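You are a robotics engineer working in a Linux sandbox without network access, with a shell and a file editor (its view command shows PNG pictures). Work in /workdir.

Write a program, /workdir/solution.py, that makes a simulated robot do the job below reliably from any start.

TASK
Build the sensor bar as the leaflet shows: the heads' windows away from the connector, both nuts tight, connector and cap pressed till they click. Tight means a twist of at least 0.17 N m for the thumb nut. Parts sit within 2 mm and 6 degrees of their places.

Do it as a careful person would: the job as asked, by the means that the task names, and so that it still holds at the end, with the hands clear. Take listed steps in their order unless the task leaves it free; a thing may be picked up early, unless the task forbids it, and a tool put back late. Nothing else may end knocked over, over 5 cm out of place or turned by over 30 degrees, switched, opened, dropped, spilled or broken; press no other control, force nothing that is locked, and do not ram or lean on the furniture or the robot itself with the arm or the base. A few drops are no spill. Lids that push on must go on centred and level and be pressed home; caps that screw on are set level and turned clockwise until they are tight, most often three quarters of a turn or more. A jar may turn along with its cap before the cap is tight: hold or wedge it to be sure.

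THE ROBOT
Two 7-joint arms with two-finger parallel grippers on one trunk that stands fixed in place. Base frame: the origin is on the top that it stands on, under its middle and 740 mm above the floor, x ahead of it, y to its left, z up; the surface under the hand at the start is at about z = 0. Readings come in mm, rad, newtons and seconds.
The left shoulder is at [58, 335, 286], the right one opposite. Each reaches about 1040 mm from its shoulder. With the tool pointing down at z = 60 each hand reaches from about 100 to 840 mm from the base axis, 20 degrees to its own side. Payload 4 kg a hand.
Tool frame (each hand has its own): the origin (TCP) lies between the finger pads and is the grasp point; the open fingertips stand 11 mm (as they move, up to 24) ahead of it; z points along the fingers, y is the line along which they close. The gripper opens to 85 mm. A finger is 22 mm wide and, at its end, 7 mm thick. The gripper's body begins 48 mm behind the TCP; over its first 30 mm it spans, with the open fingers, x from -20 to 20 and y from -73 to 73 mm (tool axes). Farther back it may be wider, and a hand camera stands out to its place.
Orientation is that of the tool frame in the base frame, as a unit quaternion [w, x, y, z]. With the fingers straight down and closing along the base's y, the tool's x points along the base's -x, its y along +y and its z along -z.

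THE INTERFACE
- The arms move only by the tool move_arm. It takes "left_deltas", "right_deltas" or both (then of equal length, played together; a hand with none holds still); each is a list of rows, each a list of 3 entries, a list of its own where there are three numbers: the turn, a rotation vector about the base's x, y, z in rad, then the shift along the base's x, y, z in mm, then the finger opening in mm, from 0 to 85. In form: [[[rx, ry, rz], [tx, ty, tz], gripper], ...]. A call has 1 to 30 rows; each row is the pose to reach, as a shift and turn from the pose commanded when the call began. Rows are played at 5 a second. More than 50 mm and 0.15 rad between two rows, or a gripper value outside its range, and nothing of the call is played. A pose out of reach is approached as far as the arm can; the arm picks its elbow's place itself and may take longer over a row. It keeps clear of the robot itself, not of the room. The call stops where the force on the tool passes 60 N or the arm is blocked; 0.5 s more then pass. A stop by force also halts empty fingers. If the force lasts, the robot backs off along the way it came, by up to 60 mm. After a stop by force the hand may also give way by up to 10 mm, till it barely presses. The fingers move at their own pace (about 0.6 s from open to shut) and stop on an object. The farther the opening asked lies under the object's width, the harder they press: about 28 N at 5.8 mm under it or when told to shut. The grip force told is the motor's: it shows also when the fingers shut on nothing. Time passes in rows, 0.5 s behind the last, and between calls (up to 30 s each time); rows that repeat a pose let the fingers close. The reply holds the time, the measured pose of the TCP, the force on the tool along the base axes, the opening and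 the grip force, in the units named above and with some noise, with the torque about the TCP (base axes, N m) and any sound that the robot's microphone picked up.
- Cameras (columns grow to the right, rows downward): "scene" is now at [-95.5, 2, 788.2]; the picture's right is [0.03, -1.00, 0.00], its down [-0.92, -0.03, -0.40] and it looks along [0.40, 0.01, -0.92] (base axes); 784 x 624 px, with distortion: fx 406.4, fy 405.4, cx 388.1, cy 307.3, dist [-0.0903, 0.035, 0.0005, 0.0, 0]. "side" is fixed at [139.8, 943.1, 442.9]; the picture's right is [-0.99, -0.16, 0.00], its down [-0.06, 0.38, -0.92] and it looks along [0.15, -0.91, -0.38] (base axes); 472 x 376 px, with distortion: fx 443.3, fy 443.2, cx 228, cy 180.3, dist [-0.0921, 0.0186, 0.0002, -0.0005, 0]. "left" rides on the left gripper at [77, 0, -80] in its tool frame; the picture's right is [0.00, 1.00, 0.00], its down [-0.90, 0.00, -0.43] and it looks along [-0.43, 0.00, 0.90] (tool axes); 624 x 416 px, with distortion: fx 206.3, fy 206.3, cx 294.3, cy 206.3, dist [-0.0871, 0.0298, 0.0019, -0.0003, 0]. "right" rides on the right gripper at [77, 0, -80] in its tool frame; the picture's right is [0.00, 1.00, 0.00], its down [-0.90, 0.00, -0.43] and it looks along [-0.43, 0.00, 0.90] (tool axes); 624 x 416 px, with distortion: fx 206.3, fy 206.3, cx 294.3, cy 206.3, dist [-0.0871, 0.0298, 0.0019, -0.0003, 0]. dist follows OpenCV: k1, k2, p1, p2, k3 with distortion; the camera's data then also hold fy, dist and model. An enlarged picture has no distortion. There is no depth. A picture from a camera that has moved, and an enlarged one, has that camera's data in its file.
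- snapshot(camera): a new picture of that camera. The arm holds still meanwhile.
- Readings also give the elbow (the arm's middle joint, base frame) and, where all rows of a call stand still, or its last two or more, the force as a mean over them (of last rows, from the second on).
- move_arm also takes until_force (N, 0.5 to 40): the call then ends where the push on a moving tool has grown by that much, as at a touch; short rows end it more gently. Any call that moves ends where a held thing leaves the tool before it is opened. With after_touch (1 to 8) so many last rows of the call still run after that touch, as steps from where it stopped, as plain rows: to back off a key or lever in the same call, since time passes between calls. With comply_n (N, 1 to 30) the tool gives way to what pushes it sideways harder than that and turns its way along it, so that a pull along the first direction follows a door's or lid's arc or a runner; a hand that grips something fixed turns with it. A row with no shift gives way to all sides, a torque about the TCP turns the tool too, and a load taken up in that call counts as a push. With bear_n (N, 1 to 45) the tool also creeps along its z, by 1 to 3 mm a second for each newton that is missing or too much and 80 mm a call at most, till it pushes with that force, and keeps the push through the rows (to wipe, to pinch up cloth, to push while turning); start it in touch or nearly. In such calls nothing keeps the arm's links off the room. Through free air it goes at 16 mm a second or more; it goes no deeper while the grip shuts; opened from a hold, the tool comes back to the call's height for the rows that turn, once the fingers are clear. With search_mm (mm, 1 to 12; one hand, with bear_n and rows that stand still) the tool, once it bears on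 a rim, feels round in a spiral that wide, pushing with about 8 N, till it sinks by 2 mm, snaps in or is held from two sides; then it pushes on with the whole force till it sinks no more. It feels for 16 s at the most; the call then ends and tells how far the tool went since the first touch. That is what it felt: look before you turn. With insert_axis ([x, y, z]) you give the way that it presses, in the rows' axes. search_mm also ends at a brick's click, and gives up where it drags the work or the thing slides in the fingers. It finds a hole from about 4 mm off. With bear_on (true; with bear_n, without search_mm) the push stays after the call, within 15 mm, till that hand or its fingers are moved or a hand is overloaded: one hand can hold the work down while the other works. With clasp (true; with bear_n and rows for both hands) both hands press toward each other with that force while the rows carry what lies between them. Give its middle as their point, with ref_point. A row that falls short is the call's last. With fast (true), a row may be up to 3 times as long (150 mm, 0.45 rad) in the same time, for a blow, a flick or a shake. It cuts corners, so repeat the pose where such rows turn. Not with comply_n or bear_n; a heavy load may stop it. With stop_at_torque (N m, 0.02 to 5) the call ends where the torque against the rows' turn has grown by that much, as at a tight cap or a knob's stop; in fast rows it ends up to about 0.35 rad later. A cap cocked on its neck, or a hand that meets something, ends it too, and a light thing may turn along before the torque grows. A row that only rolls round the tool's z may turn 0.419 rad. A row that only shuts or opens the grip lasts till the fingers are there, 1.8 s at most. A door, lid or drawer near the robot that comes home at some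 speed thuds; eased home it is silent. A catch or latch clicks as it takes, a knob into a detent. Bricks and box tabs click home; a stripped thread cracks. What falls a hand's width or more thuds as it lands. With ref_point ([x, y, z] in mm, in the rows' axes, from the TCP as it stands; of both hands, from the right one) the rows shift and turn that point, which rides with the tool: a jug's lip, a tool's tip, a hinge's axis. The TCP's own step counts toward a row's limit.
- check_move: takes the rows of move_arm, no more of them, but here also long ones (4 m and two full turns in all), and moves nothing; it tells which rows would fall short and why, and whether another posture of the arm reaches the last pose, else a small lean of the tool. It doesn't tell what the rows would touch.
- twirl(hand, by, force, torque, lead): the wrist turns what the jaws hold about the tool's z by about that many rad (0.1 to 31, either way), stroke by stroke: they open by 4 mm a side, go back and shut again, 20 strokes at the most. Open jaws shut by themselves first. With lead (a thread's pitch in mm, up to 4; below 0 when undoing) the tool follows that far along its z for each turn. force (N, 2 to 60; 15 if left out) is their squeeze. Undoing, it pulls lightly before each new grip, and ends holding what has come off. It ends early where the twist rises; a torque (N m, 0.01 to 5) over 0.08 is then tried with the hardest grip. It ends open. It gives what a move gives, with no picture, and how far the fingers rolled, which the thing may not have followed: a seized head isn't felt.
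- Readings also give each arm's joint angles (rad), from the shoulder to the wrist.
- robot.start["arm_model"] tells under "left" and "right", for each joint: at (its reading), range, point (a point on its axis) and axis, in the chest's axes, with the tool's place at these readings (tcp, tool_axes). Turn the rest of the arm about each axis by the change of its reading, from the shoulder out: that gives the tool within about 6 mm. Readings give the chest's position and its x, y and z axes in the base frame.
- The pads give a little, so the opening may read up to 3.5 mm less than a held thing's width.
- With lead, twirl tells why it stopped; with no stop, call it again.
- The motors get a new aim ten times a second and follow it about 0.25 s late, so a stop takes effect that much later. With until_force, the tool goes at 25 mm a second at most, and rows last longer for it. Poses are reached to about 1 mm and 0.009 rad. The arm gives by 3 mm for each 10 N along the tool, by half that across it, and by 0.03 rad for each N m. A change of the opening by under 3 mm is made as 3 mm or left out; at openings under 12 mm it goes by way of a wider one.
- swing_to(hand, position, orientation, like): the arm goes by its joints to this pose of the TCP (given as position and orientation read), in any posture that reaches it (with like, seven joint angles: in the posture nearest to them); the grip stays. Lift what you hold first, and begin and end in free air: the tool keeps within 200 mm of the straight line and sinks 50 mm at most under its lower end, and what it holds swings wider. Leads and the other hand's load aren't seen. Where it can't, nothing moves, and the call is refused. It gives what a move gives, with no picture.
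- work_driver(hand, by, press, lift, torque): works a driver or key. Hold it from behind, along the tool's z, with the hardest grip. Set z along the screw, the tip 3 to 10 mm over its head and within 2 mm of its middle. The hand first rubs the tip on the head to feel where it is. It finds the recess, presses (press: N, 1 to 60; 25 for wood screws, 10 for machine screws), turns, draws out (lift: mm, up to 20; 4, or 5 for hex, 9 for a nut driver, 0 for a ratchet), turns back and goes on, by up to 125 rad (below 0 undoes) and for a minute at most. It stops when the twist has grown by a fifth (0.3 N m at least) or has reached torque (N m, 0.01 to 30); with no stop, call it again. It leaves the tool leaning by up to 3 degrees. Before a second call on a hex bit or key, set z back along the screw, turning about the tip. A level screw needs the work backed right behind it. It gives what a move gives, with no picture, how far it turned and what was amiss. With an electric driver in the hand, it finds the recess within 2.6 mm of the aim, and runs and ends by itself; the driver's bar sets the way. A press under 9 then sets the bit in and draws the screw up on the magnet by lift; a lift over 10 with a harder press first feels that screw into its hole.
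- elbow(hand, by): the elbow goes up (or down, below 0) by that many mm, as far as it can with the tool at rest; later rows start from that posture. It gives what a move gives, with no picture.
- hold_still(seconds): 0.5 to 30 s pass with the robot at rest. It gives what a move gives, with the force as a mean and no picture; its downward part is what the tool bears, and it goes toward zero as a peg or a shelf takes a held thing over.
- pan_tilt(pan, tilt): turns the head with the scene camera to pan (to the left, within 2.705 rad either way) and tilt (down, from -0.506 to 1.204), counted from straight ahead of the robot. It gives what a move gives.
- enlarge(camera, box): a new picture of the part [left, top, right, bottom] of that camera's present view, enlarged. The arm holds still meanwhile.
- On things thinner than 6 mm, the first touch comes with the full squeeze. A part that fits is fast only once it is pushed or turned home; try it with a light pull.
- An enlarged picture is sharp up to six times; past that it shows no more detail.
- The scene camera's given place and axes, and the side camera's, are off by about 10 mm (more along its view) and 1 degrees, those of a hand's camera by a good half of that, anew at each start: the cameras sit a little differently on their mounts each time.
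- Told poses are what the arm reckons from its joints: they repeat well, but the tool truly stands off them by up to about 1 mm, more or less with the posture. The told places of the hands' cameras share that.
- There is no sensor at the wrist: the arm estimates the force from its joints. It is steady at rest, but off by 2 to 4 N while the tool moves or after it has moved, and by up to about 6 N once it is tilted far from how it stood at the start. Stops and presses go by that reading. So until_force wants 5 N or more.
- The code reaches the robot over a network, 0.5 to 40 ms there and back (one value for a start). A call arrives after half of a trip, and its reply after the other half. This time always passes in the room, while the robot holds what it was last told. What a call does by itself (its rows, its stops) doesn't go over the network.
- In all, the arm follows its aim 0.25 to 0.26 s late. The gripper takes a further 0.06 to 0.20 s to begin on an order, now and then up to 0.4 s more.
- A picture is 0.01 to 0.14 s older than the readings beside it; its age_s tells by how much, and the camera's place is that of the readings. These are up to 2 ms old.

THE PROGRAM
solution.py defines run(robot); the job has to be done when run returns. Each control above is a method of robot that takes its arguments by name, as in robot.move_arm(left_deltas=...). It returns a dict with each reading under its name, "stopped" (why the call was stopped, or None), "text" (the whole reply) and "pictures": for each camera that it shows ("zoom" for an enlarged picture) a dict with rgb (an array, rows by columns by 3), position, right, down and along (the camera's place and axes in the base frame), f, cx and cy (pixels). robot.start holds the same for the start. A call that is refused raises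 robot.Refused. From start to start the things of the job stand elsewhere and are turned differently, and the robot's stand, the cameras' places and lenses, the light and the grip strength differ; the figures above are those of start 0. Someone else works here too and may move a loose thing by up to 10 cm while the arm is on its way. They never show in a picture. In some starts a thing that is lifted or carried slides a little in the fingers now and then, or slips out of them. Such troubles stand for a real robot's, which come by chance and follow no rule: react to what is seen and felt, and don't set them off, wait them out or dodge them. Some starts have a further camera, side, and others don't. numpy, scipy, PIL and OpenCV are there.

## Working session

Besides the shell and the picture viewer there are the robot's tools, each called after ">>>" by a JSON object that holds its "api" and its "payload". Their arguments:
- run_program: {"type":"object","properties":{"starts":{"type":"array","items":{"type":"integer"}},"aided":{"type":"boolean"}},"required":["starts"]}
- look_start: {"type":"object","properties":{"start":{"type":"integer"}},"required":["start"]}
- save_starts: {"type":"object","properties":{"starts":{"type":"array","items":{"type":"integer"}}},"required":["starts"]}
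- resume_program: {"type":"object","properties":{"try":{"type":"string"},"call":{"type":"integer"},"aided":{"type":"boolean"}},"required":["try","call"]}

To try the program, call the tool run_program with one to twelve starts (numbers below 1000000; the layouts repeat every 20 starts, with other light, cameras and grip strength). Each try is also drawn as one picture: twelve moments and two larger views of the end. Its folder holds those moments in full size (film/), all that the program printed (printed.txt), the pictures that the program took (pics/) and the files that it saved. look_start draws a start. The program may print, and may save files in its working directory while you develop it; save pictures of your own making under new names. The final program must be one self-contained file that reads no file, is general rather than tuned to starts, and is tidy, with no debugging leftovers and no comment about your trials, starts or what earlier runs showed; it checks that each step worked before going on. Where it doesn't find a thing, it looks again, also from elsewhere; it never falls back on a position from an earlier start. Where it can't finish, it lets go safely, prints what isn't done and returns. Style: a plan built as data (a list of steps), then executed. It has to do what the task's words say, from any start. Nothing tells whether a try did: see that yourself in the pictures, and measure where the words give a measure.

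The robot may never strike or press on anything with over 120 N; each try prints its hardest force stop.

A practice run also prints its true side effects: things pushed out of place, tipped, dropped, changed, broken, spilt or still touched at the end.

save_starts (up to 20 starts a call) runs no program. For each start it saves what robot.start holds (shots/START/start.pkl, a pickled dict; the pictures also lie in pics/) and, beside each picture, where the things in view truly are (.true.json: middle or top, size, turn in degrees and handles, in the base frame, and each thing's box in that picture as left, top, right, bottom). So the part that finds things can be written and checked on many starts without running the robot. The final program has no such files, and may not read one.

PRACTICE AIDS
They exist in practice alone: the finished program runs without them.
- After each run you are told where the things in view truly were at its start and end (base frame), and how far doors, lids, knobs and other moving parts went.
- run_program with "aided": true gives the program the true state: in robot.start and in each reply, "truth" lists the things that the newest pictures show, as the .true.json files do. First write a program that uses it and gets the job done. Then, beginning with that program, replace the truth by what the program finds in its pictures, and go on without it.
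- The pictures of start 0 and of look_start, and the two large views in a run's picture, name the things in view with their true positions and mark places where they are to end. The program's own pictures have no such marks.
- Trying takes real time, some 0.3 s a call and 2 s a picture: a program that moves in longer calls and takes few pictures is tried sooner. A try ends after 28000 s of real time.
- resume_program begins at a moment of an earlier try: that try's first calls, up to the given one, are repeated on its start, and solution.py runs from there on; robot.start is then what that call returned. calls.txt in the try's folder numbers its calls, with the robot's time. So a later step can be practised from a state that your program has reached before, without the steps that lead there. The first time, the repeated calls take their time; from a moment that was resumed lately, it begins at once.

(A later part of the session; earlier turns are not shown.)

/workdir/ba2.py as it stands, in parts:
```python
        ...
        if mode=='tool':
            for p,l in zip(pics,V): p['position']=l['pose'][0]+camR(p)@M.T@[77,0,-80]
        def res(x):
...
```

```bash
mkdir -p /workdir/src; cd /workdir; cat > src/a_head.py <<'EOF'
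"""Builds the sensor bar with two arms.

Parts are found by matching their shapes to the pictures, taken with a grasp
that is planned against what stands around, measured in the fingers, and set in
under force control. Lengths are in mm, angles in rad, poses are 4 x 4 frames.
"""
import itertools
from dataclasses import dataclass, field

import cv2
import numpy as np
from numpy.linalg import inv, norm
from scipy.ndimage import gaussian_filter1d, maximum_filter
from scipy.spatial import ConvexHull
from scipy.spatial.transform import Rotation

DEG = np.pi / 180


class Trouble(Exception):
    """A move or a check has failed; the step may be tried again."""


# ---------------------------------------------------------------- frames

def frame(place=(0, 0, 0), axes=None):
    pose = np.eye(4)
    pose[:3, 3] = place
    if axes is not None:
        pose[:3, :3] = axes
    return pose


def shift(x=0, y=0, z=0):
    return frame((x, y, z))


def rotation(vector):
    return cv2.Rodrigues(np.array(vector, float))[0]


def rotvec(axes):
    return Rotation.from_matrix(axes[:3, :3]).as_rotvec()


def turn(x=0, y=0, z=0):
    return frame(axes=rotation((x, y, z)))


def carry(pose, points):
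    return np.asarray(points, float) @ pose[:3, :3].T + pose[:3, 3]


def nudge(pose, step):
    """The pose shifted by step[:3] and turned about its origin by step[3:]."""
    return frame(pose[:3, 3] + step[:3], rotation(step[3:]) @ pose[:3, :3])


def between(start, end):
    """The step that nudges start into end."""
    return np.r_[end[:3, 3] - start[:3, 3], rotvec(end[:3, :3] @ start[:3, :3].T)]


def apart(one, other):
    return norm(one[:3, 3] - other[:3, 3])


def heading(pose, axis=0):
    return np.arctan2(pose[1, axis], pose[0, axis])


def unit(vectors):
    return vectors / (norm(vectors, axis=-1, keepdims=True) + 1e-9)

EOF
cat > src/b_shapes.py <<'EOF'

# ---------------------------------------------------------------- shapes

def tint(red, green, blue):
    """The way in colour space from grey to this colour."""
    colour = np.array([red, green, blue], float)
    return unit(colour - colour.mean())


ANY = np.zeros(3)
LIGHT = unit(np.ones(3))
DARK = -LIGHT
BLUE, GREEN, RED = tint(50, 80, 130), tint(40, 110, 60), tint(150, 30, 35)
YELLOW, PURPLE = tint(190, 160, 20), tint(90, 40, 130)
ORANGE, BRASS = tint(220, 110, 30), tint(160, 110, 25)


def circle(radius, z, x=0, y=0, corners=32):
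    angles = np.arange(corners) * 2 * np.pi / corners
    return np.c_[x + radius * np.cos(angles), y + radius * np.sin(angles), np.full(corners, z)]


def oblong(length, width, z, x=0, y=0, corner=0.01):
    a, b, c = length / 2, width / 2, corner
    half = np.array([[a, c - b], [a, b - c], [a - c, b], [c - a, b]])
    return np.c_[np.r_[half, -half] + (x, y), np.full(8, z)]


class Solid:
    """A convex body. Its outline differs from what lies behind by `shade`."""

    def __init__(self, points, shade=None):
        self.points, self.shade = np.asarray(points, float), shade
        self.planes = np.unique(ConvexHull(self.points).equations.round(5), axis=0)

    def moved(self, pose):
        return Solid(carry(pose, self.points), self.shade)

    def hides(self, eye, points, grown):
        """Which of the points lie behind this body, seen from the eye."""
        height = self.planes[:, :3] @ eye + self.planes[:, 3] - grown
        slope = (points - eye) @ self.planes[:, :3].T
        cross = -height / np.where(abs(slope) < 1e-9, 1e-9, slope)
        enters = np.where(slope < 0, cross, 0).max(1)
        leaves = np.where(slope >= 0, cross, 1).min(1)
        return enters < leaves

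    def distance(self, points):
        """How far outside the points are, at least."""
        return (points @ self.planes[:, :3].T + self.planes[:, 3]).max(-1)


def slab(length, width, low, high, shade=None, x=0, y=0, corner=0.01):
    return Solid(np.r_[oblong(length, width, low, x, y, corner),
                       oblong(length, width, high, x, y, corner)], shade)


def lathed(rings, shade=None, x=0, y=0):
    return Solid(np.concatenate([circle(radius, z, x, y) for z, radius in rings]), shade)


@dataclass
class Shape:
    """Convex bodies, and marks: closed lines on them, with their inside's shade."""
    solids: list
    marks: list = field(default_factory=list)

    def moved(self, pose):
        return Shape([solid.moved(pose) for solid in self.solids],
                     [(carry(pose, line), shade) for line, shade in self.marks])

    def __add__(self, other):
        return Shape(self.solids + other.solids, self.marks + other.marks)

    @property
    def points(self):
        return np.concatenate([solid.points for solid in self.solids])


# The bar's frame: x along it toward the connector, from midway between the studs.
STUDS, SEATS, SOCKET = (-82, 82), (-54, -18, 18, 54), 110
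BASE_TOP, STUD_TOP = 19, 61

JIG = Shape(
    [slab(276, 78, 0, 15, ANY, x=15, corner=3), slab(222, 44, 15, BASE_TOP, BLUE, x=15, corner=3)]
    + [lathed([(BASE_TOP, 3), (STUD_TOP - 2, 3), (STUD_TOP, 2)], x=x) for x in STUDS],
    [(circle(1.95, 18, 15 + x, y), DARK) for x in (-128, 128) for y in (-28, 28)]
    + [(circle(6.3, BASE_TOP, SOCKET), DARK)])
TRAY = Shape([slab(220, 170, 0, 15, ANY, corner=6), slab(190, 8, 15, 19, y=-60)])
LEAFLET = Shape([Solid(carry(turn(x=63 * DEG), slab(420, 297, -2, 0, y=148.5).points), LIGHT)])
BOARD = Shape(
    [slab(214, 40, 0, 2, GREEN, x=15, corner=3), slab(144, 26, 2, 10, -GREEN, corner=1)],
    [(circle(3.3, 2, x), -GREEN) for x in STUDS] + [(circle(6.25, 2, SOCKET), -GREEN)]
    + [(oblong(4.4, 4.4, 7, x + 6), LIGHT) for x in SEATS])
BAFFLE = Shape(
    [slab(184, 40, 0, 24, DARK, corner=3)],
    [(circle(3.5, 24, x), DARK) for x in STUDS] + [(circle(9, 24, x), ANY) for x in SEATS])
COVER = Shape(
    [slab(184, 40, 0, 8, ANY, corner=3)],
    [(circle(3.5, 8, x), DARK) for x in STUDS] + [(circle(7.25, 8, x), ANY) for x in SEATS])
HEAD = Shape(
    [slab(20.6, 12.6, 0, 10, ANY, corner=0.4)],
    [(oblong(8.8, 8.2, 10, -4), DARK), (oblong(7.5, 6.3, 10, 5.6, -2.2), LIGHT)])
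CONNECTOR = Shape(
    [lathed([(0, 5), (1, 6), (8, 6)], ANY), lathed([(8, 9.5), (14, 9.5)], ANY),
     lathed([(14, 6), (27, 6), (28, 5.3)], ANY)],
    [(circle(4.5, 28), DARK)])
NUT = Shape([lathed([(0, 11.6), (14, 11.6)], BRASS)], [(circle(3.4, 14), DARK)])
CAP = Shape([lathed([(0, 8.5), (13, 8.5), (14, 7.6)], ORANGE)])


def lens_shape(shade):
    return Shape([lathed([(0, 7.8), (8, 7.8)], shade), lathed([(8, 6), (15, 6), (16, 4.8)], shade)])

EOF
cat > src/c_vision.py <<'EOF'

# ---------------------------------------------------------------- vision

class View:
    """An undistorted picture with its camera's pose, and bodies that block the sight."""

    def __init__(self, picture, mount_error, blinds=()):
        axes = np.stack([picture[name] for name in ("right", "down", "along")], 1)
        self.told = frame(picture["position"], Rotation.from_matrix(axes).as_matrix())
        self.pose = self.told @ mount_error
        self.f, self.middle = picture["f"], np.array([picture["cx"], picture["cy"]])
        self.rgb = picture["rgb"].astype(np.float32)
        self.blinds = list(blinds)

    def project(self, points):
        local = (points - self.pose[:3, 3]) @ self.pose[:3, :3]
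        return self.middle + self.f * local[..., :2] / np.maximum(local[..., 2:], 1)

    def shows(self, points, border=3):
        pixels = self.project(points)
        size = np.array(self.rgb.shape[1::-1])
        seen = ((pixels > border) & (pixels < size - 1 - border)).all(-1)
        for solid in self.blinds:
            seen &= ~solid.hides(self.pose[:3, 3], points, 1.0)
        return seen

    def scale(self, points):
        """Pixels per mm at these points."""
        return self.f / np.maximum((points - self.pose[:3, 3]) @ self.pose[:3, 2], 1)

    def sample(self, pixels, blur=0):
        image = cv2.GaussianBlur(self.rgb, (0, 0), blur) if blur > 0.4 else self.rgb
        return cv2.remap(image, pixels.astype(np.float32), None, cv2.INTER_LINEAR,
                         borderMode=cv2.BORDER_REPLICATE)

    def flat(self, plane, half, grain):
        """The picture laid on a plane: colours, their places, and where they are valid."""
        a, b = np.meshgrid(*(np.arange(-int(h / grain), int(h / grain) + 1) * grain for h in half))
        points = carry(plane, np.stack([a, b, 0 * a], -1))
        pixels = self.project(points)
        size = np.array(self.rgb.shape[1::-1])
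        valid = ((pixels > 1) & (pixels < size - 2)).all(-1)
        return self.sample(pixels, 0.4 * grain * self.scale(plane[:3, 3])), points, valid


def edges(shape, pose, eye, spacing):
    """Points on the lines that an eye sees of a shape, their tangents and shades.

    Seen from the eye, a line has its inside to the left of its tangent.
    """
    eye = carry(inv(pose), eye)
    lines = list(shape.marks)
    for solid in shape.solids:
        if solid.shade is not None:
            rays = solid.points - eye
            back = -unit(rays.mean(0))
            across = unit(np.cross(back, np.eye(3)[np.argmin(abs(back))]))
            flat = rays @ np.c_[across, np.cross(back, across)] / -(rays @ back)[:, None]
            lines.append((solid.points[ConvexHull(flat).vertices], solid.shade))
    found = []
    for line, shade in lines:
        sides = np.roll(line, -1, 0) - line
        ends = np.cumsum(norm(sides, axis=1))
        count = max(8, int(ends[-1] / spacing))
        along = (np.arange(count) + 0.5) * ends[-1] / count
        side = np.searchsorted(ends, along)
        tangents = unit(sides[side])
        points = line[side] + sides[side] - tangents * (ends[side] - along)[:, None]
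        found.append(np.c_[points, tangents, np.tile(shade, (count, 1))])
    found = np.concatenate(found)
    for solid in shape.solids:
        found = found[~solid.hides(eye, found[:, :3], -0.15)]
    return carry(pose, found[:, :3]), found[:, 3:6] @ pose[:3, :3].T, found[:, 6:]


def spacing_for(shape, count):
    return 3 * np.ptp(shape.points, axis=0).max() / count


def measure(shape, pose, view, reach):
    """Looks for a shape's edges within `reach` of where the pose puts them.

    Gives the edge points, how a shift of each moves its edge, the edges' offsets
    (mm) and how clear they are (0 to 1).
    """
    points, tangents, shades = edges(shape, pose, view.pose[:3, 3], spacing_for(shape, 220))
    seen = view.shows(points)
    points, tangents, shades = points[seen], tangents[seen], shades[seen]
    if len(points) == 0:
        return points, points, np.zeros(0), np.zeros(0)
    pixels, scale = view.project(points), view.scale(points)
    along = unit(view.project(points + 0.1 * tangents) - pixels)
    outward = np.c_[-along[:, 1], along[:, 0]]
    pitch = np.maximum(reach * scale, 3) / 12
    steps = np.arange(-16, 17)
    comb = pixels[:, None] + outward[:, None] * (pitch[:, None] * steps)[..., None]
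    profile = np.mean([view.sample(comb + along[:, None] * side) for side in (-1.5, 0, 1.5)], 0)
    width = max(1.0, 0.9 / np.median(pitch))
    fall = -2.5 * width * gaussian_filter1d(profile, width, axis=1, order=1, mode="nearest")
    contrast = np.where(shades.any(1)[:, None], (fall * shades[:, None]).sum(2), norm(fall, axis=2))
    left, mid, right = contrast[:, :-2], contrast[:, 1:-1], contrast[:, 2:]
    merit = np.where((mid >= left) & (mid > right), mid, 0) * np.exp(-(steps[1:-1] / 11) ** 2)
    best = np.arange(len(points)), merit.argmax(1)
    left, mid, right = left[best], mid[best], right[best]
    place = steps[1:-1][best[1]] + 0.5 * (right - left) / np.maximum(2 * mid - left - right, 1e-6)
    clear = np.where(merit[best] > 0, mid ** 2 / (mid ** 2 + 12 ** 2), 0)
    slant = ((pixels - view.middle) * outward).sum(1) / view.f
    pull = np.c_[outward, -slant] @ view.pose[:3, :3].T
    return points, pull, np.where(clear > 0, place * pitch / scale, 0), clear


@dataclass
class Fit:
    pose: np.ndarray
    score: float            # the share of the visible edges that the pictures bear out
    count: int              # how many edge points were in sight


def fit(shape, guess, views, slack, reach=3.0, axes=np.eye(3)):
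    """The pose near `guess` that lays a shape's edges on those in the pictures.

    slack: how unsure the guess is, in three shifts and three turns about `axes`.
    """
    basis = np.kron(np.eye(2), axes) * np.asarray(slack, float)
    state = np.zeros(6)
    grain = min(1 / view.scale(guess[:3, 3]) for view in views)
    least = max(0.4, 2 * grain)
    for span in np.geomspace(max(reach, least), least, 6):
        pose = nudge(guess, basis @ state)
        points, pull, offset, clear = map(np.concatenate, zip(
            *(measure(shape, pose, view, span) for view in views)))
        if len(points) < 12:
            return Fit(guess, 0.0, len(points))
        slope = np.c_[pull, np.cross(points - pose[:3, 3], pull)] @ basis
        trust = 30 * len(views) / len(points) / max(0.06, 0.3 * grain) ** 2
        step = np.zeros(6)
        for _ in range(5):
            miss = offset - slope @ step
            weight = trust * clear / (1 + (miss / (0.35 * span)) ** 2) ** 2
            step = np.linalg.solve(slope.T * weight @ slope + np.eye(6),
                                   slope.T * weight @ offset - state)
        state += step
    score = np.mean(clear * (abs(offset - slope @ step) < max(0.35, grain)))
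    return Fit(nudge(guess, basis @ state), float(score), len(points))


def match(shape, poses, view, plane, half, grain, keep=1):
    """Slides a shape, in each of these poses, over a plane by up to `half` either way.

    Gives the best places as (score, pose).
    """
    eye = carry(inv(plane), view.pose[:3, 3])
    spacing = max(spacing_for(shape, 60), grain)

    def cast(points):
        rays = carry(inv(plane), points) - eye
        return (eye - rays * eye[2] / rays[:, 2:])[:, :2] / grain

    stencils = []
    for pose in poses:
        points, tangents, shades = edges(shape, pose, view.pose[:3, 3], spacing)
        along = unit(cast(points + 0.1 * tangents) - cast(points)) @ (1, 1j)
        stencils.append((np.round(cast(points)).astype(int), along * 1j, shades))
    rim = max(abs(places).max() for places, _, _ in stencils) + 1
    steps = (np.array(half) / grain).astype(int)
    image, _, valid = view.flat(plane, (steps + rim + 0.5) * grain, grain)
    image = cv2.GaussianBlur(image, (0, 0), 0.8)
    rise = (cv2.Sobel(image, -1, 1, 0) + 1j * cv2.Sobel(image, -1, 0, 1)) * valid[..., None] / 3
    fields = {}

    def field_of(shade):
        key = tuple(shade)
        if key not in fields:
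            if shade.any():
                slope = rise @ shade.astype(np.float32)
                fields[key] = slope / np.sqrt(abs(slope) ** 2 + 10 ** 2)
            else:
                fields[key] = (rise ** 2).sum(2) / ((abs(rise) ** 2).sum(2) + 10 ** 2)
        return fields[key]

    wide, high = 2 * steps + 1
    scores = np.zeros((len(poses), high, wide), np.float32)
    for score, (places, inward, shades) in zip(scores, stencils):
        for (a, b), way, shade in zip(places + rim, inward.astype(np.complex64), shades):
            way = way if shade.any() else way * way
            score += (field_of(shade)[b:b + high, a:a + wide] * way.conjugate()).real
        score /= len(places)
    best = scores.max(0)
    rows, columns = np.nonzero(best == maximum_filter(best, size=int(10 / grain) | 1))
    found = []
    for index in np.argsort(-best[rows, columns])[:keep]:
        b, a = rows[index], columns[index]
        slide = plane[:3, :2] @ ((a, b) - steps) * grain
        found.append((float(best[b, a]), frame(slide) @ poses[scores[:, b, a].argmax()]))
    return found

EOF
cat > src/d_arm.py <<'EOF'

# ---------------------------------------------------------------- arms

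DOWN = turn(y=np.pi)
LOOK = 25.5 * DEG
CAMERA = frame((77, 0, -80), [[0, -np.cos(LOOK), -np.sin(LOOK)], [1, 0, 0],
                              [0, -np.sin(LOOK), np.cos(LOOK)]])
WRIST = 309.5           # from the wrist's bend to the TCP
FINGER = 11             # half a finger's width
OPEN = 85


def fingertip(opening):
    """How far the fingertips stand ahead of the TCP at this opening."""
    return 0.97 * np.sqrt(57.15 ** 2 - (opening / 2 - 4.9) ** 2) - 30.95


def hand_solids(opening):
    """Fingers, links and palm in the tool's frame."""
    tip, gap = fingertip(opening), opening / 2
    solids = [slab(76, 86, -150, -58)]
    for side in (-1, 1):
        finger = [(FINGER, gap, tip), (FINGER, gap + 7, tip), (FINGER, gap + 14, tip - 9),
                  (FINGER, gap + 14, tip - 40), (FINGER, gap, tip - 40)]
        links = [(14, gap, tip - 38), (14, gap + 32, tip - 41), (20, 73, -62), (20, 4, -75),
                 (20, gap, tip - 50)]
        solids += [Solid([(x * half, side * y, z) for half, y, z in corners for x in (-1, 1)])
                   for corners in (finger, links)]
    return solids


def hand_points(opening):
    """Points on the hand's skin in the tool's frame, and the room that each needs."""
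    tip, gap = fingertip(opening), opening / 2
    fingers = [(x, side * (gap + y), tip - back) for side in (-1, 1) for x in np.linspace(-11, 11, 5)
               for y, back in ((0, 0), (3.5, 0), (7, 0), (0, 9), (13, 9), (0, 22), (13, 22), (13, 36))]
    links = [(x, side * y, z) for side in (-1, 1) for x in (-15, 0, 15)
             for y, z in ((gap + 16, tip - 40), (gap + 31, tip - 43), (72, -60))]
    body = [circle(45, z, corners=10) for z in (-75, -120, -170, -220)]
    boxes = [oblong(34, 30, z, 86)[::2] for z in (-75, -112)] + [
        oblong(26, 40, z, -50)[::2] for z in (-72, -120)] + [oblong(30, 90, -155, 58)[::2]]
    rest = np.concatenate([links] + body + boxes)
    return np.r_[fingers, rest], np.r_[np.full(len(fingers), 0.6), np.full(len(rest), 5.0)]


class Arm:
    """One arm with its hand and camera."""

    def __init__(self, robot, side):
        self.robot, self.side = robot, side
        self.outward = 1 if side == "left" else -1
        model = robot.start["arm_model"][side]
        chest = frame(robot.start["chest position"], np.transpose(robot.start["chest axes"]))
        self.zero = np.array(model["at"])
        self.limits = np.array(model["range"]) + (0.1, -0.1)
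        self.limits[3] = 0.3, model["range"][3][1] - 0.05
        self.pivots = carry(chest, model["point"])
        self.hinges = unit(np.array(model["axis"]) @ chest[:3, :3].T)
        self.end = chest @ frame(model["tcp"], np.transpose(model["tool_axes"]))
        self.foot = self.pivots[0] * (1, 1, 0)
        self.mount_error = np.eye(4)
        self.bias = np.zeros(3)     # from the told TCP to where the camera's data put it
        self.order = OPEN           # the opening that was last asked for
        self.read(robot.start)
        self.aim = self.pose        # the pose that was last asked for

    # kinematics

    def chain(self, joints):
        """The joints' places and axes, and the tool's pose, at these angles."""
        axes, place = np.eye(3), np.zeros(3)
        pivots, hinges = np.empty((7, 3)), np.empty((7, 3))
        for i, angle in enumerate(joints - self.zero):
            pivots[i], hinges[i] = axes @ self.pivots[i] + place, axes @ self.hinges[i]
            axes = axes @ rotation(self.hinges[i] * angle)
            place = pivots[i] - axes @ self.pivots[i]
        return pivots, hinges, frame(place, axes) @ self.end

    def solve(self, pose, seed):
        """Joint angles near the seed, with its elbow roll, that reach a pose; or None."""
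        joints, free = np.array(seed, float), [0, 1, 3, 4, 5, 6]
        for _ in range(25):
            pivots, hinges, tool = self.chain(joints)
            miss = between(tool, pose) * (1, 1, 1, 300, 300, 300)
            if norm(miss) < 0.2:
                inside = (joints > self.limits[:, 0]) & (joints < self.limits[:, 1])
                return joints if inside.all() and abs(joints[5]) > 0.2 else None
            slope = np.c_[np.cross(hinges, tool[:3, 3] - pivots), 300 * hinges][free]
            step = np.linalg.solve(slope @ slope.T + 25 * np.eye(6), slope @ miss)
            joints[free] += step / max(1, 1.5 * abs(step[:5]).max())
            joints = (joints + np.pi) % (2 * np.pi) - np.pi
        return None

    def postures(self, pose):
        """Elbow-up joint angles that reach a pose."""
        reach = carry(pose, (0, 0, -WRIST)) - self.foot - (0, 0, 286)
        if not 238 < norm(reach) < 728:
            return
        bend = np.arccos((reach @ reach - 421 ** 2 - 314 ** 2) / (2 * 421 * 314))
        lean = np.arccos(reach[2] / norm(reach)) - np.arcsin(314 * np.sin(bend) / norm(reach))
        swing = -self.outward * np.arctan2(reach[1], reach[0])
        for roll in (0, -0.5, 0.5, -1, 1):
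            joints = self.solve(pose, [swing + roll / 2, lean, roll, bend, 0, 1, 0])
            if joints is not None:
                yield joints

    def links(self, joints):
        """Balls along the arm from the shoulder to the wrist, as x, y, z, radius."""
        pivots, _, tool = self.chain(joints)
        corners = [pivots[1], pivots[3], pivots[5], carry(tool, (0, 0, -200))]
        line = np.concatenate([np.linspace(a, b, n, endpoint=False)
                               for a, b, n in zip(corners, corners[1:], (8, 7, 3))])
        return np.c_[line, np.r_[75, 68, np.full(5, 58), 62, 65, np.full(6, 52), 58, 50, 48]], tool

    # motion

    def read(self, reply):
        w, x, y, z = reply[self.side + "_orientation"]
        self.pose = frame(self.bias + reply[self.side + "_position"],
                          Rotation.from_quat([x, y, z, w]).as_matrix())
        self.joints = np.array(reply[self.side + "_joint angles"])
        self.opening = reply[self.side + "_opening"]
        self.squeeze = reply[self.side + "_grasp_force"]
        self.force = np.array(reply[self.side + "_force"])
        self.stopped, self.text = reply["stopped"], reply["text"]

    def play(self, steps, **how):
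        """Plays steps from the aim; tells whether they ran to their end."""
        rows = [[list(step[3:]), list(step[:3]), float(self.order)] for step in steps]
        self.read(self.robot.move_arm(**{self.side + "_deltas": rows}, **how))
        last = steps[-1]
        if self.stopped and "row's line" in self.stopped and norm(last[:3]) > 0:
            last = last * (between(self.aim, self.pose)[:3] @ last[:3]) / (last[:3] @ last[:3])
        self.aim = nudge(self.aim, last)
        miss = between(self.aim, self.pose)
        if norm(miss[:3]) > 3 or norm(miss[3:]) > 0.03:
            self.aim = self.pose
        elif not how:
            self.aim = nudge(self.aim, 0.3 * miss)
        return not self.stopped

    def slide(self, pose, pace=30, **how):
        """Moves straight to a pose, `pace` mm a row; tells whether it got there."""
        step = between(self.aim, pose)
        count = int(np.clip(np.ceil(norm(step[:3]) / pace), 1, 28))
        count = max(count, int(np.ceil(norm(step[3:]) / 0.12)))
        steps = [step * (i + 1) / count for i in range(count)]
        return self.play(steps + [step], **how) and apart(self.pose, pose) < 4

    def go(self, pose, pace=30, **how):
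        if not self.slide(pose, pace, **how):
            raise Trouble(f"the {self.side} hand stopped short: {self.stopped}")

    def grip(self, opening):
        self.order = opening
        self.play([np.zeros(6)] * 2)

    def swing(self, joints):
        pose = self.chain(joints)[2]
        x, y, z, w = Rotation.from_matrix(pose[:3, :3]).as_quat()
        try:
            self.read(self.robot.swing_to(hand=self.side, position=list(pose[:3, 3]),
                                          orientation=[w, x, y, z], like=list(joints)))
        except self.robot.Refused as why:
            raise Trouble(f"the {self.side} arm can't swing there: {why}") from None
        self.aim = self.pose
        if self.stopped:
            raise Trouble(f"the {self.side} arm was stopped: {self.stopped}")

    # pictures

    def look(self, points=None, blinds=()):
        """An enlarged picture of these points, or of all that the camera sees."""
        box = box_around(self.robot.start["pictures"][self.side],
                         self.pose @ CAMERA @ self.mount_error, points)
        view = View(self.robot.enlarge(camera=self.side, box=box)["pictures"]["zoom"],
                    self.mount_error)
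        view.tool = view.told @ inv(CAMERA)
        change = 0.5 * (view.tool[:3, 3] - self.pose[:3, 3])
        self.bias = self.bias + change
        self.pose, self.aim = frame(change) @ self.pose, frame(change) @ self.aim
        view.blinds = [solid.moved(view.tool) for solid in hand_solids(self.opening) + list(blinds)]
        return view


def box_around(lens, camera, points):
    """The part of a camera's plain picture that shows these points."""
    size = np.array(lens["rgb"].shape[1::-1])
    if points is None:
        return [0, 0, int(size[0]), int(size[1])]
    local = carry(inv(camera), points)
    flat = np.clip(local[:, :2] / np.maximum(local[:, 2:], 1), -1.7, 1.7)
    square = np.minimum((flat ** 2).sum(1, keepdims=True), 3.5)
    k1, k2 = lens.get("dist", (0, 0))[:2]
    pixels = flat * (1 + k1 * square + k2 * square ** 2) * lens["f"] + (lens["cx"], lens["cy"])
    low = np.clip(pixels.min(0) - 4, 0, size - 40)
    high = np.clip(pixels.max(0) + 4, low + 10, size)
    grow = np.maximum(size / 7 - (high - low), 0) / 2
    return [int(edge) for edge in np.r_[np.maximum(low - grow, 0), np.minimum(high + grow, size)]]

EOF
cat > src/e_room.py <<'EOF'

# ---------------------------------------------------------------- room to move

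def balls(start, end, radius):
    count = int(norm(np.subtract(end, start)) / 30) + 2
    return np.c_[np.linspace(start, end, count), np.full(count, radius)]


MAST = np.r_[balls((0, 0, 0), (0, 0, 140), 46), balls((10, 0, 130), (50, 0, 130), 32),
             balls((0, 0, 150), (-200, 0, 760), 40), balls((-110, 0, 810), (-110, 0, 830), 110)]
PARTITION = 740         # nothing of the robot goes farther ahead than this


class Room:
    """What one arm has to keep clear of: the bench, things on it, and the robot."""

    def __init__(self, arm, other, solids):
        self.arm, self.solids = arm, solids
        self.bounds = np.array([[s.points.min(0), s.points.max(0)] for s in solids]).reshape(-1, 2, 3)
        links, tool = other.links(other.joints)
        hand = balls(tool[:3, 3], carry(tool, (0, 0, -200)), 95)
        self.others = np.r_[MAST, balls(other.foot, other.foot + (0, 0, 240), 50), links, hand]
        self.column = balls(arm.foot, arm.foot + (0, 0, 240), 50)

    def gap(self, points, room):
        """How much the tightest of these points has to spare."""
        spare = np.minimum(points[:, 2], PARTITION - points[:, 0])
        near = ((self.bounds[:, 0] < points.max(0) + 15) & (self.bounds[:, 1] > points.min(0) - 15))
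        for index in np.nonzero(near.all(1))[0]:
            spare = np.minimum(spare, self.solids[index].distance(points))
        return (spare - room).min()

    def spare(self, joints, hand, air=0):
        """The room to spare in a posture; `air` is kept on top between hand and things."""
        links, tool = self.arm.links(joints)
        points = carry(tool, hand[0])
        dots = np.c_[points[::2], np.zeros(len(points[::2]))]

        def apart_from(mine, theirs):
            return (norm(mine[:, None, :3] - theirs[:, :3], axis=2) - mine[:, 3:] - theirs[:, 3]).min()

        robot = min(apart_from(np.r_[links[2:], dots], self.others),
                    apart_from(np.r_[links[13:], dots], np.r_[self.column, links[:4]]))
        return min(robot - 8, self.gap(points, hand[1] + air), self.gap(links[:, :3], links[:, 3] + 15))

    def route(self, start, goal, hand):
        """Postures that lead from start to goal with room to spare all the way; or None."""
        floor = min(0, self.spare(start, hand, 12) - 1, self.spare(goal, hand, 12) - 1)
        detours = sorted(itertools.product((0, -0.15, -0.3, -0.5, -0.8), (0, -0.25, 0.25, -0.5, 0.5, -0.9)),
                         key=norm)
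        for lean, bend in detours:
            aside = np.array([0, lean, 0, bend, 0, -lean - bend, 0])
            stops = [start + (goal - start) * share + aside for share in (0.15, 0.85)]
            stops = [np.clip(stop, *self.arm.limits.T) for stop in stops] if aside.any() else []
            stops = [start] + stops + [goal]
            if all(self.spare(joints, hand, 12) > floor for a, b in zip(stops, stops[1:])
                   for joints in np.linspace(a, b, int(norm(b - a) / 0.07) + 2)[1:]):
                return [hop for a, b in zip(stops, stops[1:]) for hop in self.hops(a, b)]
        return None

    def hops(self, start, goal):
        """Splits a way in joint space into hops that each run nearly straight."""
        middle = (start + goal) / 2
        a, m, b = (self.arm.chain(joints)[2][:3, 3] for joints in (start, middle, goal))
        if norm(m - (a + b) / 2) < 90 and m[2] > min(a[2], b[2]) - 25:
            return [goal]
        return self.hops(start, middle) + self.hops(middle, goal)


def rest_posture(arm):
    """Folded out to its own side, where it hides nothing and is in no one's way."""
    return np.array([-1.95, 0.3, 0, 1.75, 0, np.pi - 2.05, 0.4 * arm.outward])

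EOF
cat > build.sh <<'EOF'
#!/bin/bash
cd /workdir; cat src/[a-z]_*.py > core.py
EOF
chmod +x build.sh; ./build.sh
cat > t1.py <<'EOF'
from core import *
import pickle,time
np.set_printoptions(precision=2,suppress=True,linewidth=150)
class R: pass
for s in range(20):
    r=R(); r.start=pickle.load(open(f'shots/{s}/start.pkl','rb'))
    A=[Arm(r,'left'),Arm(r,'right')]
    wall=[slab(300,1500,0,270,x=720)]
    for a,o in(A,A[::-1]):
        t=time.time(); room=Room(a,o,wall); h=hand_points(85)
        rt=room.route(a.joints,rest_posture(a),h)
        print(s,a.side,'%.0f'%room.spare(a.joints,h),None if rt is None else [a.chain(q)[2][:3,3].round() for q in rt],'%.2f'%(time.time()-t))
        if rt: a.joints=rt[-1]
t=time.time()
for y in(-90,0,90,180): print(y,[q for q in a.postures(shift(315,50,100)@turn(z=y*DEG)@DOWN)])
print(time.time()-t)
EOF
python3 t1.py
```

```text
0 left 176 [array([335., 643., 238.]), array([-88., 705., 233.])] 0.06
0 right 186 [array([ 328., -635.,  246.]), array([ -88., -705.,  233.])] 0.06
1 left 196 [array([355., 606., 257.]), array([-88., 705., 233.])] 0.05
1 right 54 [array([ 342., -635.,  238.]), array([ -88., -705.,  233.])] 0.06
2 left 175 [array([311., 577., 238.]), array([-88., 705., 233.])] 0.05
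2 right 23 [array([ 525., -283.,  344.]), array([ 375., -615.,  321.]), array([  56., -710.,  300.]), array([ -88., -705.,  233.])] 0.07
3 left 196 [array([445., 154., 315.]), array([399., 538., 305.]), array([ 76., 702., 295.]), array([-89., 705., 233.])] 0.07
3 right 196 [array([ 220., -713.,  232.]), array([ -88., -705.,  233.])] 0.05
4 left -5 [array([219., 612., 400.]), array([-88., 705., 233.])] 0.05
4 right 190 [array([ 516., -264.,  321.]), array([ 439., -564.,  291.]), array([ 194., -735.,  261.]), array([ -88., -705.,  233.])] 0.07
5 left 175 [array([476., 240., 317.]), array([371., 579., 305.]), array([ 62., 702., 295.]), array([-88., 705., 233.])] 0.09
5 right 123 [array([ 288., -571.,  377.]), array([ -88., -705.,  233.])] 0.10
6 left 196 [array([364., 606., 260.]), array([-89., 705., 233.])] 0.05
6 right 183 [array([ 303., -625.,  241.]), array([ -88., -705.,  233.])] 0.06
7 left 196 [array([445., 150., 321.]), array([402., 537., 309.]), array([ 76., 702., 297.]), array([-88., 705., 234.])] 0.07
7 right 196 [array([ -88., -705.,  233.])] 0.03
8 left 196 [array([450., 138., 318.]), array([409., 536., 308.]), array([ 78., 703., 296.]), array([-88., 705., 233.])] 0.07
8 right 169 [array([ 205., -669.,  282.]), array([ -88., -705.,  233.])] 0.05
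9 left 162 [array([253., 712., 272.]), array([-88., 705., 233.])] 0.07
9 right 196 [array([ 484., -296.,  274.]), array([ 407., -565.,  260.]), array([ 182., -723.,  246.]), array([ -88., -705.,  233.])] 0.07
10 left 169 [array([467., 250., 323.]), array([364., 579., 309.]), array([ 61., 700., 296.]), array([-88., 705., 233.])] 0.07
10 right 136 [array([ 298., -574.,  381.]), array([ -88., -705.,  233.])] 0.08
11 left 186 [array([210., 693., 263.]), array([-88., 705., 233.])] 0.07
11 right 196 [array([ 497., -285.,  294.]), array([ 419., -565.,  273.]), array([ 187., -727.,  253.]), array([ -88., -705.,  233.])] 0.07
12 left 17 [array([284., 706., 243.]), array([-88., 705., 233.])] 0.07
12 right 196 [array([ 375., -605.,  259.]), array([ -88., -705.,  233.])] 0.06
13 left 164 [array([525., 246., 320.]), array([452., 556., 289.]), array([203., 735., 260.]), array([-88., 705., 233.])] 0.06
13 right 121 [array([ 240., -598.,  399.]), array([ -88., -705.,  233.])] 0.08
14 left 196 [array([389., 567., 280.]), array([-89., 705., 233.])] 0.05
14 right 196 [array([ 230., -699.,  269.]), array([ -88., -705.,  233.])] 0.06
15 left 192 [array([303., 634., 247.]), array([-88., 705., 233.])] 0.05
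15 right 196 [array([ 468., -251.,  324.]), array([ 364., -579.,  309.]), array([  61., -700.,  296.]), array([ -88., -705.,  233.])] 0.10
16 left 127 [array([584., 172., 412.]), array([455., 620., 373.]), array([ 67., 735., 318.]), array([-88., 705., 233.])] 0.13
16 right 196 [array([ 196., -723.,  240.]), array([ -88., -705.,  233.])] 0.06
17 left 125 [array([594., 367., 322.]), array([445., 647., 293.]), array([175., 770., 263.]), array([-88., 705., 233.])] 0.10
17 right 196 [array([ 242., -676.,  231.]), array([ -88., -705.,  233.])] 0.09
18 left -18 [array([562., 297., 403.]), array([392., 641., 392.]), array([ 53., 730., 376.]), array([-88., 705., 233.])] 0.08
18 right 181 [array([ 301., -618.,  224.]), array([ -88., -705.,  233.])] 0.06
19 left 196 [array([486., 294., 260.]), array([408., 565., 251.]), array([182., 723., 242.]), array([-88., 705., 233.])] 0.06
19 right 196 [array([ 235., -688.,  233.]), array([ -88., -705.,  233.])] 0.06
-90 [array([ 0.98,  0.6 ,  0.  ,  1.76, -0.  ,  0.78,  0.59]), array([ 0.65,  0.66, -0.5 ,  1.75,  0.41,  0.83,  0.23]), array([ 1.31,  0.63,  0.5 ,  1.78, -0.39,  0.83,  0.95]), array([ 0.39,  0.85, -1.  ,  1.74,  0.83,  1.03, -0.12]), array([ 1.59,  0.79,  1.  ,  1.79, -0.78,  1.02,  1.29])]
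0 [array([ 0.98,  0.6 ,  0.  ,  1.76, -0.  ,  0.78,  2.16]), array([ 0.65,  0.66, -0.5 ,  1.75,  0.41,  0.83,  1.8 ]), array([ 1.31,  0.63,  0.5 ,  1.78, -0.39,  0.83,  2.52]), array([ 0.39,  0.85, -1.  ,  1.74,  0.83,  1.03,  1.45]), array([ 1.59,  0.79,  1.  ,  1.79, -0.78,  1.02,  2.86])]
90 [array([ 0.98,  0.6 ,  0.  ,  1.76, -0.  ,  0.78, -2.55]), array([ 0.65,  0.66, -0.5 ,  1.75,  0.41,  0.83, -2.91]), array([ 1.31,  0.63,  0.5 ,  1.78, -0.39,  0.83, -2.19]), array([ 1.59,  0.79,  1.  ,  1.79, -0.78,  1.02, -1.85])]
180 [array([ 0.98,  0.6 ,  0.  ,  1.76,  0.  ,  0.78, -0.98]), array([ 0.65,  0.66, -0.5 ,  1.75,  0.41,  0.83, -1.34]), array([ 1.31,  0.63,  0.5 ,  1.78, -0.39,  0.83, -0.62]), array([ 0.39,  0.85, -1.  ,  1.74,  0.83,  1.03, -1.69]), array([ 1.59,  0.79,  1.  ,  1.79, -0.78,  1.02, -0.28])]
0.0785520076751709
```

```bash
cd /workdir && ls && cat build.sh && wc -l src/*.py && cat src/a_head.py src/b_shapes.py
```

```text
E5.pkl
__pycache__
ba.py
ba2.py
build.sh
core.py
dev.py
dump.py
geo.py
kin.py
m1.py
m2.py
pics
runs
sheet.py
shots
solution.py
src
start0
t1.py
v
#!/bin/bash
cd /workdir; cat src/[a-z]_*.py > core.py
   74 src/a_head.py
  114 src/b_shapes.py
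  196 src/c_vision.py
  200 src/d_arm.py
   73 src/e_room.py
  657 total
"""Builds the sensor bar with two arms.

Parts are found by matching their shapes to the pictures, taken with a grasp
that is planned against what stands around, measured in the fingers, and set in
under force control. Lengths are in mm, angles in rad, poses are 4 x 4 frames.
"""
import itertools
from dataclasses import dataclass, field

import cv2
import numpy as np
from numpy.linalg import inv, norm
from scipy.ndimage import gaussian_filter1d, maximum_filter
from scipy.spatial import ConvexHull
from scipy.spatial.transform import Rotation

DEG = np.pi / 180


class Trouble(Exception):
    """A move or a check has failed; the step may be tried again."""


# ---------------------------------------------------------------- frames

def frame(place=(0, 0, 0), axes=None):
    pose = np.eye(4)
    pose[:3, 3] = place
    if axes is not None:
        pose[:3, :3] = axes
    return pose


def shift(x=0, y=0, z=0):
    return frame((x, y, z))


def rotation(vector):
    return cv2.Rodrigues(np.array(vector, float))[0]


def rotvec(axes):
    return Rotation.from_matrix(axes[:3, :3]).as_rotvec()


def turn(x=0, y=0, z=0):
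    return frame(axes=rotation((x, y, z)))


def carry(pose, points):
    return np.asarray(points, float) @ pose[:3, :3].T + pose[:3, 3]


def nudge(pose, step):
    """The pose shifted by step[:3] and turned about its origin by step[3:]."""
    return frame(pose[:3, 3] + step[:3], rotation(step[3:]) @ pose[:3, :3])


def between(start, end):
    """The step that nudges start into end."""
    return np.r_[end[:3, 3] - start[:3, 3], rotvec(end[:3, :3] @ start[:3, :3].T)]


def apart(one, other):
    return norm(one[:3, 3] - other[:3, 3])


def heading(pose, axis=0):
    return np.arctan2(pose[1, axis], pose[0, axis])


def unit(vectors):
    return vectors / (norm(vectors, axis=-1, keepdims=True) + 1e-9)


# ---------------------------------------------------------------- shapes

def tint(red, green, blue):
    """The way in colour space from grey to this colour."""
    colour = np.array([red, green, blue], float)
    return unit(colour - colour.mean())


ANY = np.zeros(3)
LIGHT = unit(np.ones(3))
DARK = -LIGHT
BLUE, GREEN, RED = tint(50, 80, 130), tint(40, 110, 60), tint(150, 30, 35)
YELLOW, PURPLE = tint(190, 160, 20), tint(90, 40, 130)
ORANGE, BRASS = tint(220, 110, 30), tint(160, 110, 25)


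def circle(radius, z, x=0, y=0, corners=32):
    angles = np.arange(corners) * 2 * np.pi / corners
    return np.c_[x + radius * np.cos(angles), y + radius * np.sin(angles), np.full(corners, z)]


def oblong(length, width, z, x=0, y=0, corner=0.01):
    a, b, c = length / 2, width / 2, corner
    half = np.array([[a, c - b], [a, b - c], [a - c, b], [c - a, b]])
    return np.c_[np.r_[half, -half] + (x, y), np.full(8, z)]


class Solid:
    """A convex body. Its outline differs from what lies behind by `shade`."""

    def __init__(self, points, shade=None):
        self.points, self.shade = np.asarray(points, float), shade
        self.planes = np.unique(ConvexHull(self.points).equations.round(5), axis=0)

    def moved(self, pose):
        return Solid(carry(pose, self.points), self.shade)

    def hides(self, eye, points, grown):
        """Which of the points lie behind this body, seen from the eye."""
        height = self.planes[:, :3] @ eye + self.planes[:, 3] - grown
        slope = (points - eye) @ self.planes[:, :3].T
        cross = -height / np.where(abs(slope) < 1e-9, 1e-9, slope)
        enters = np.where(slope < 0, cross, 0).max(1)
        leaves = np.where(slope >= 0, cross, 1).min(1)
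        return enters < leaves

    def distance(self, points):
        """How far outside the points are, at least."""
        return (points @ self.planes[:, :3].T + self.planes[:, 3]).max(-1)


def slab(length, width, low, high, shade=None, x=0, y=0, corner=0.01):
    return Solid(np.r_[oblong(length, width, low, x, y, corner),
                       oblong(length, width, high, x, y, corner)], shade)


def lathed(rings, shade=None, x=0, y=0):
    return Solid(np.concatenate([circle(radius, z, x, y) for z, radius in rings]), shade)


@dataclass
class Shape:
    """Convex bodies, and marks: closed lines on them, with their inside's shade."""
    solids: list
    marks: list = field(default_factory=list)

    def moved(self, pose):
        return Shape([solid.moved(pose) for solid in self.solids],
                     [(carry(pose, line), shade) for line, shade in self.marks])

    def __add__(self, other):
        return Shape(self.solids + other.solids, self.marks + other.marks)

    @property
    def points(self):
        return np.concatenate([solid.points for solid in self.solids])


# The bar's frame: x along it toward the connector, from midway between the studs.
STUDS, SEATS, SOCKET = (-82, 82), (-54, -18, 18, 54), 110
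BASE_TOP, STUD_TOP = 19, 61

JIG = Shape(
    [slab(276, 78, 0, 15, ANY, x=15, corner=3), slab(222, 44, 15, BASE_TOP, BLUE, x=15, corner=3)]
    + [lathed([(BASE_TOP, 3), (STUD_TOP - 2, 3), (STUD_TOP, 2)], x=x) for x in STUDS],
    [(circle(1.95, 18, 15 + x, y), DARK) for x in (-128, 128) for y in (-28, 28)]
    + [(circle(6.3, BASE_TOP, SOCKET), DARK)])
TRAY = Shape([slab(220, 170, 0, 15, ANY, corner=6), slab(190, 8, 15, 19, y=-60)])
LEAFLET = Shape([Solid(carry(turn(x=63 * DEG), slab(420, 297, -2, 0, y=148.5).points), LIGHT)])
BOARD = Shape(
    [slab(214, 40, 0, 2, GREEN, x=15, corner=3), slab(144, 26, 2, 10, -GREEN, corner=1)],
    [(circle(3.3, 2, x), -GREEN) for x in STUDS] + [(circle(6.25, 2, SOCKET), -GREEN)]
    + [(oblong(4.4, 4.4, 7, x + 6), LIGHT) for x in SEATS])
BAFFLE = Shape(
    [slab(184, 40, 0, 24, DARK, corner=3)],
    [(circle(3.5, 24, x), DARK) for x in STUDS] + [(circle(9, 24, x), ANY) for x in SEATS])
COVER = Shape(
    [slab(184, 40, 0, 8, ANY, corner=3)],
    [(circle(3.5, 8, x), DARK) for x in STUDS] + [(circle(7.25, 8, x), ANY) for x in SEATS])
HEAD = Shape(
    [slab(20.6, 12.6, 0, 10, ANY, corner=0.4)],
    [(oblong(8.8, 8.2, 10, -4), DARK), (oblong(7.5, 6.3, 10, 5.6, -2.2), LIGHT)])
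CONNECTOR = Shape(
    [lathed([(0, 5), (1, 6), (8, 6)], ANY), lathed([(8, 9.5), (14, 9.5)], ANY),
     lathed([(14, 6), (27, 6), (28, 5.3)], ANY)],
    [(circle(4.5, 28), DARK)])
NUT = Shape([lathed([(0, 11.6), (14, 11.6)], BRASS)], [(circle(3.4, 14), DARK)])
CAP = Shape([lathed([(0, 8.5), (13, 8.5), (14, 7.6)], ORANGE)])


def lens_shape(shade):
    return Shape([lathed([(0, 7.8), (8, 7.8)], shade), lathed([(8, 6), (15, 6), (16, 4.8)], shade)])
```

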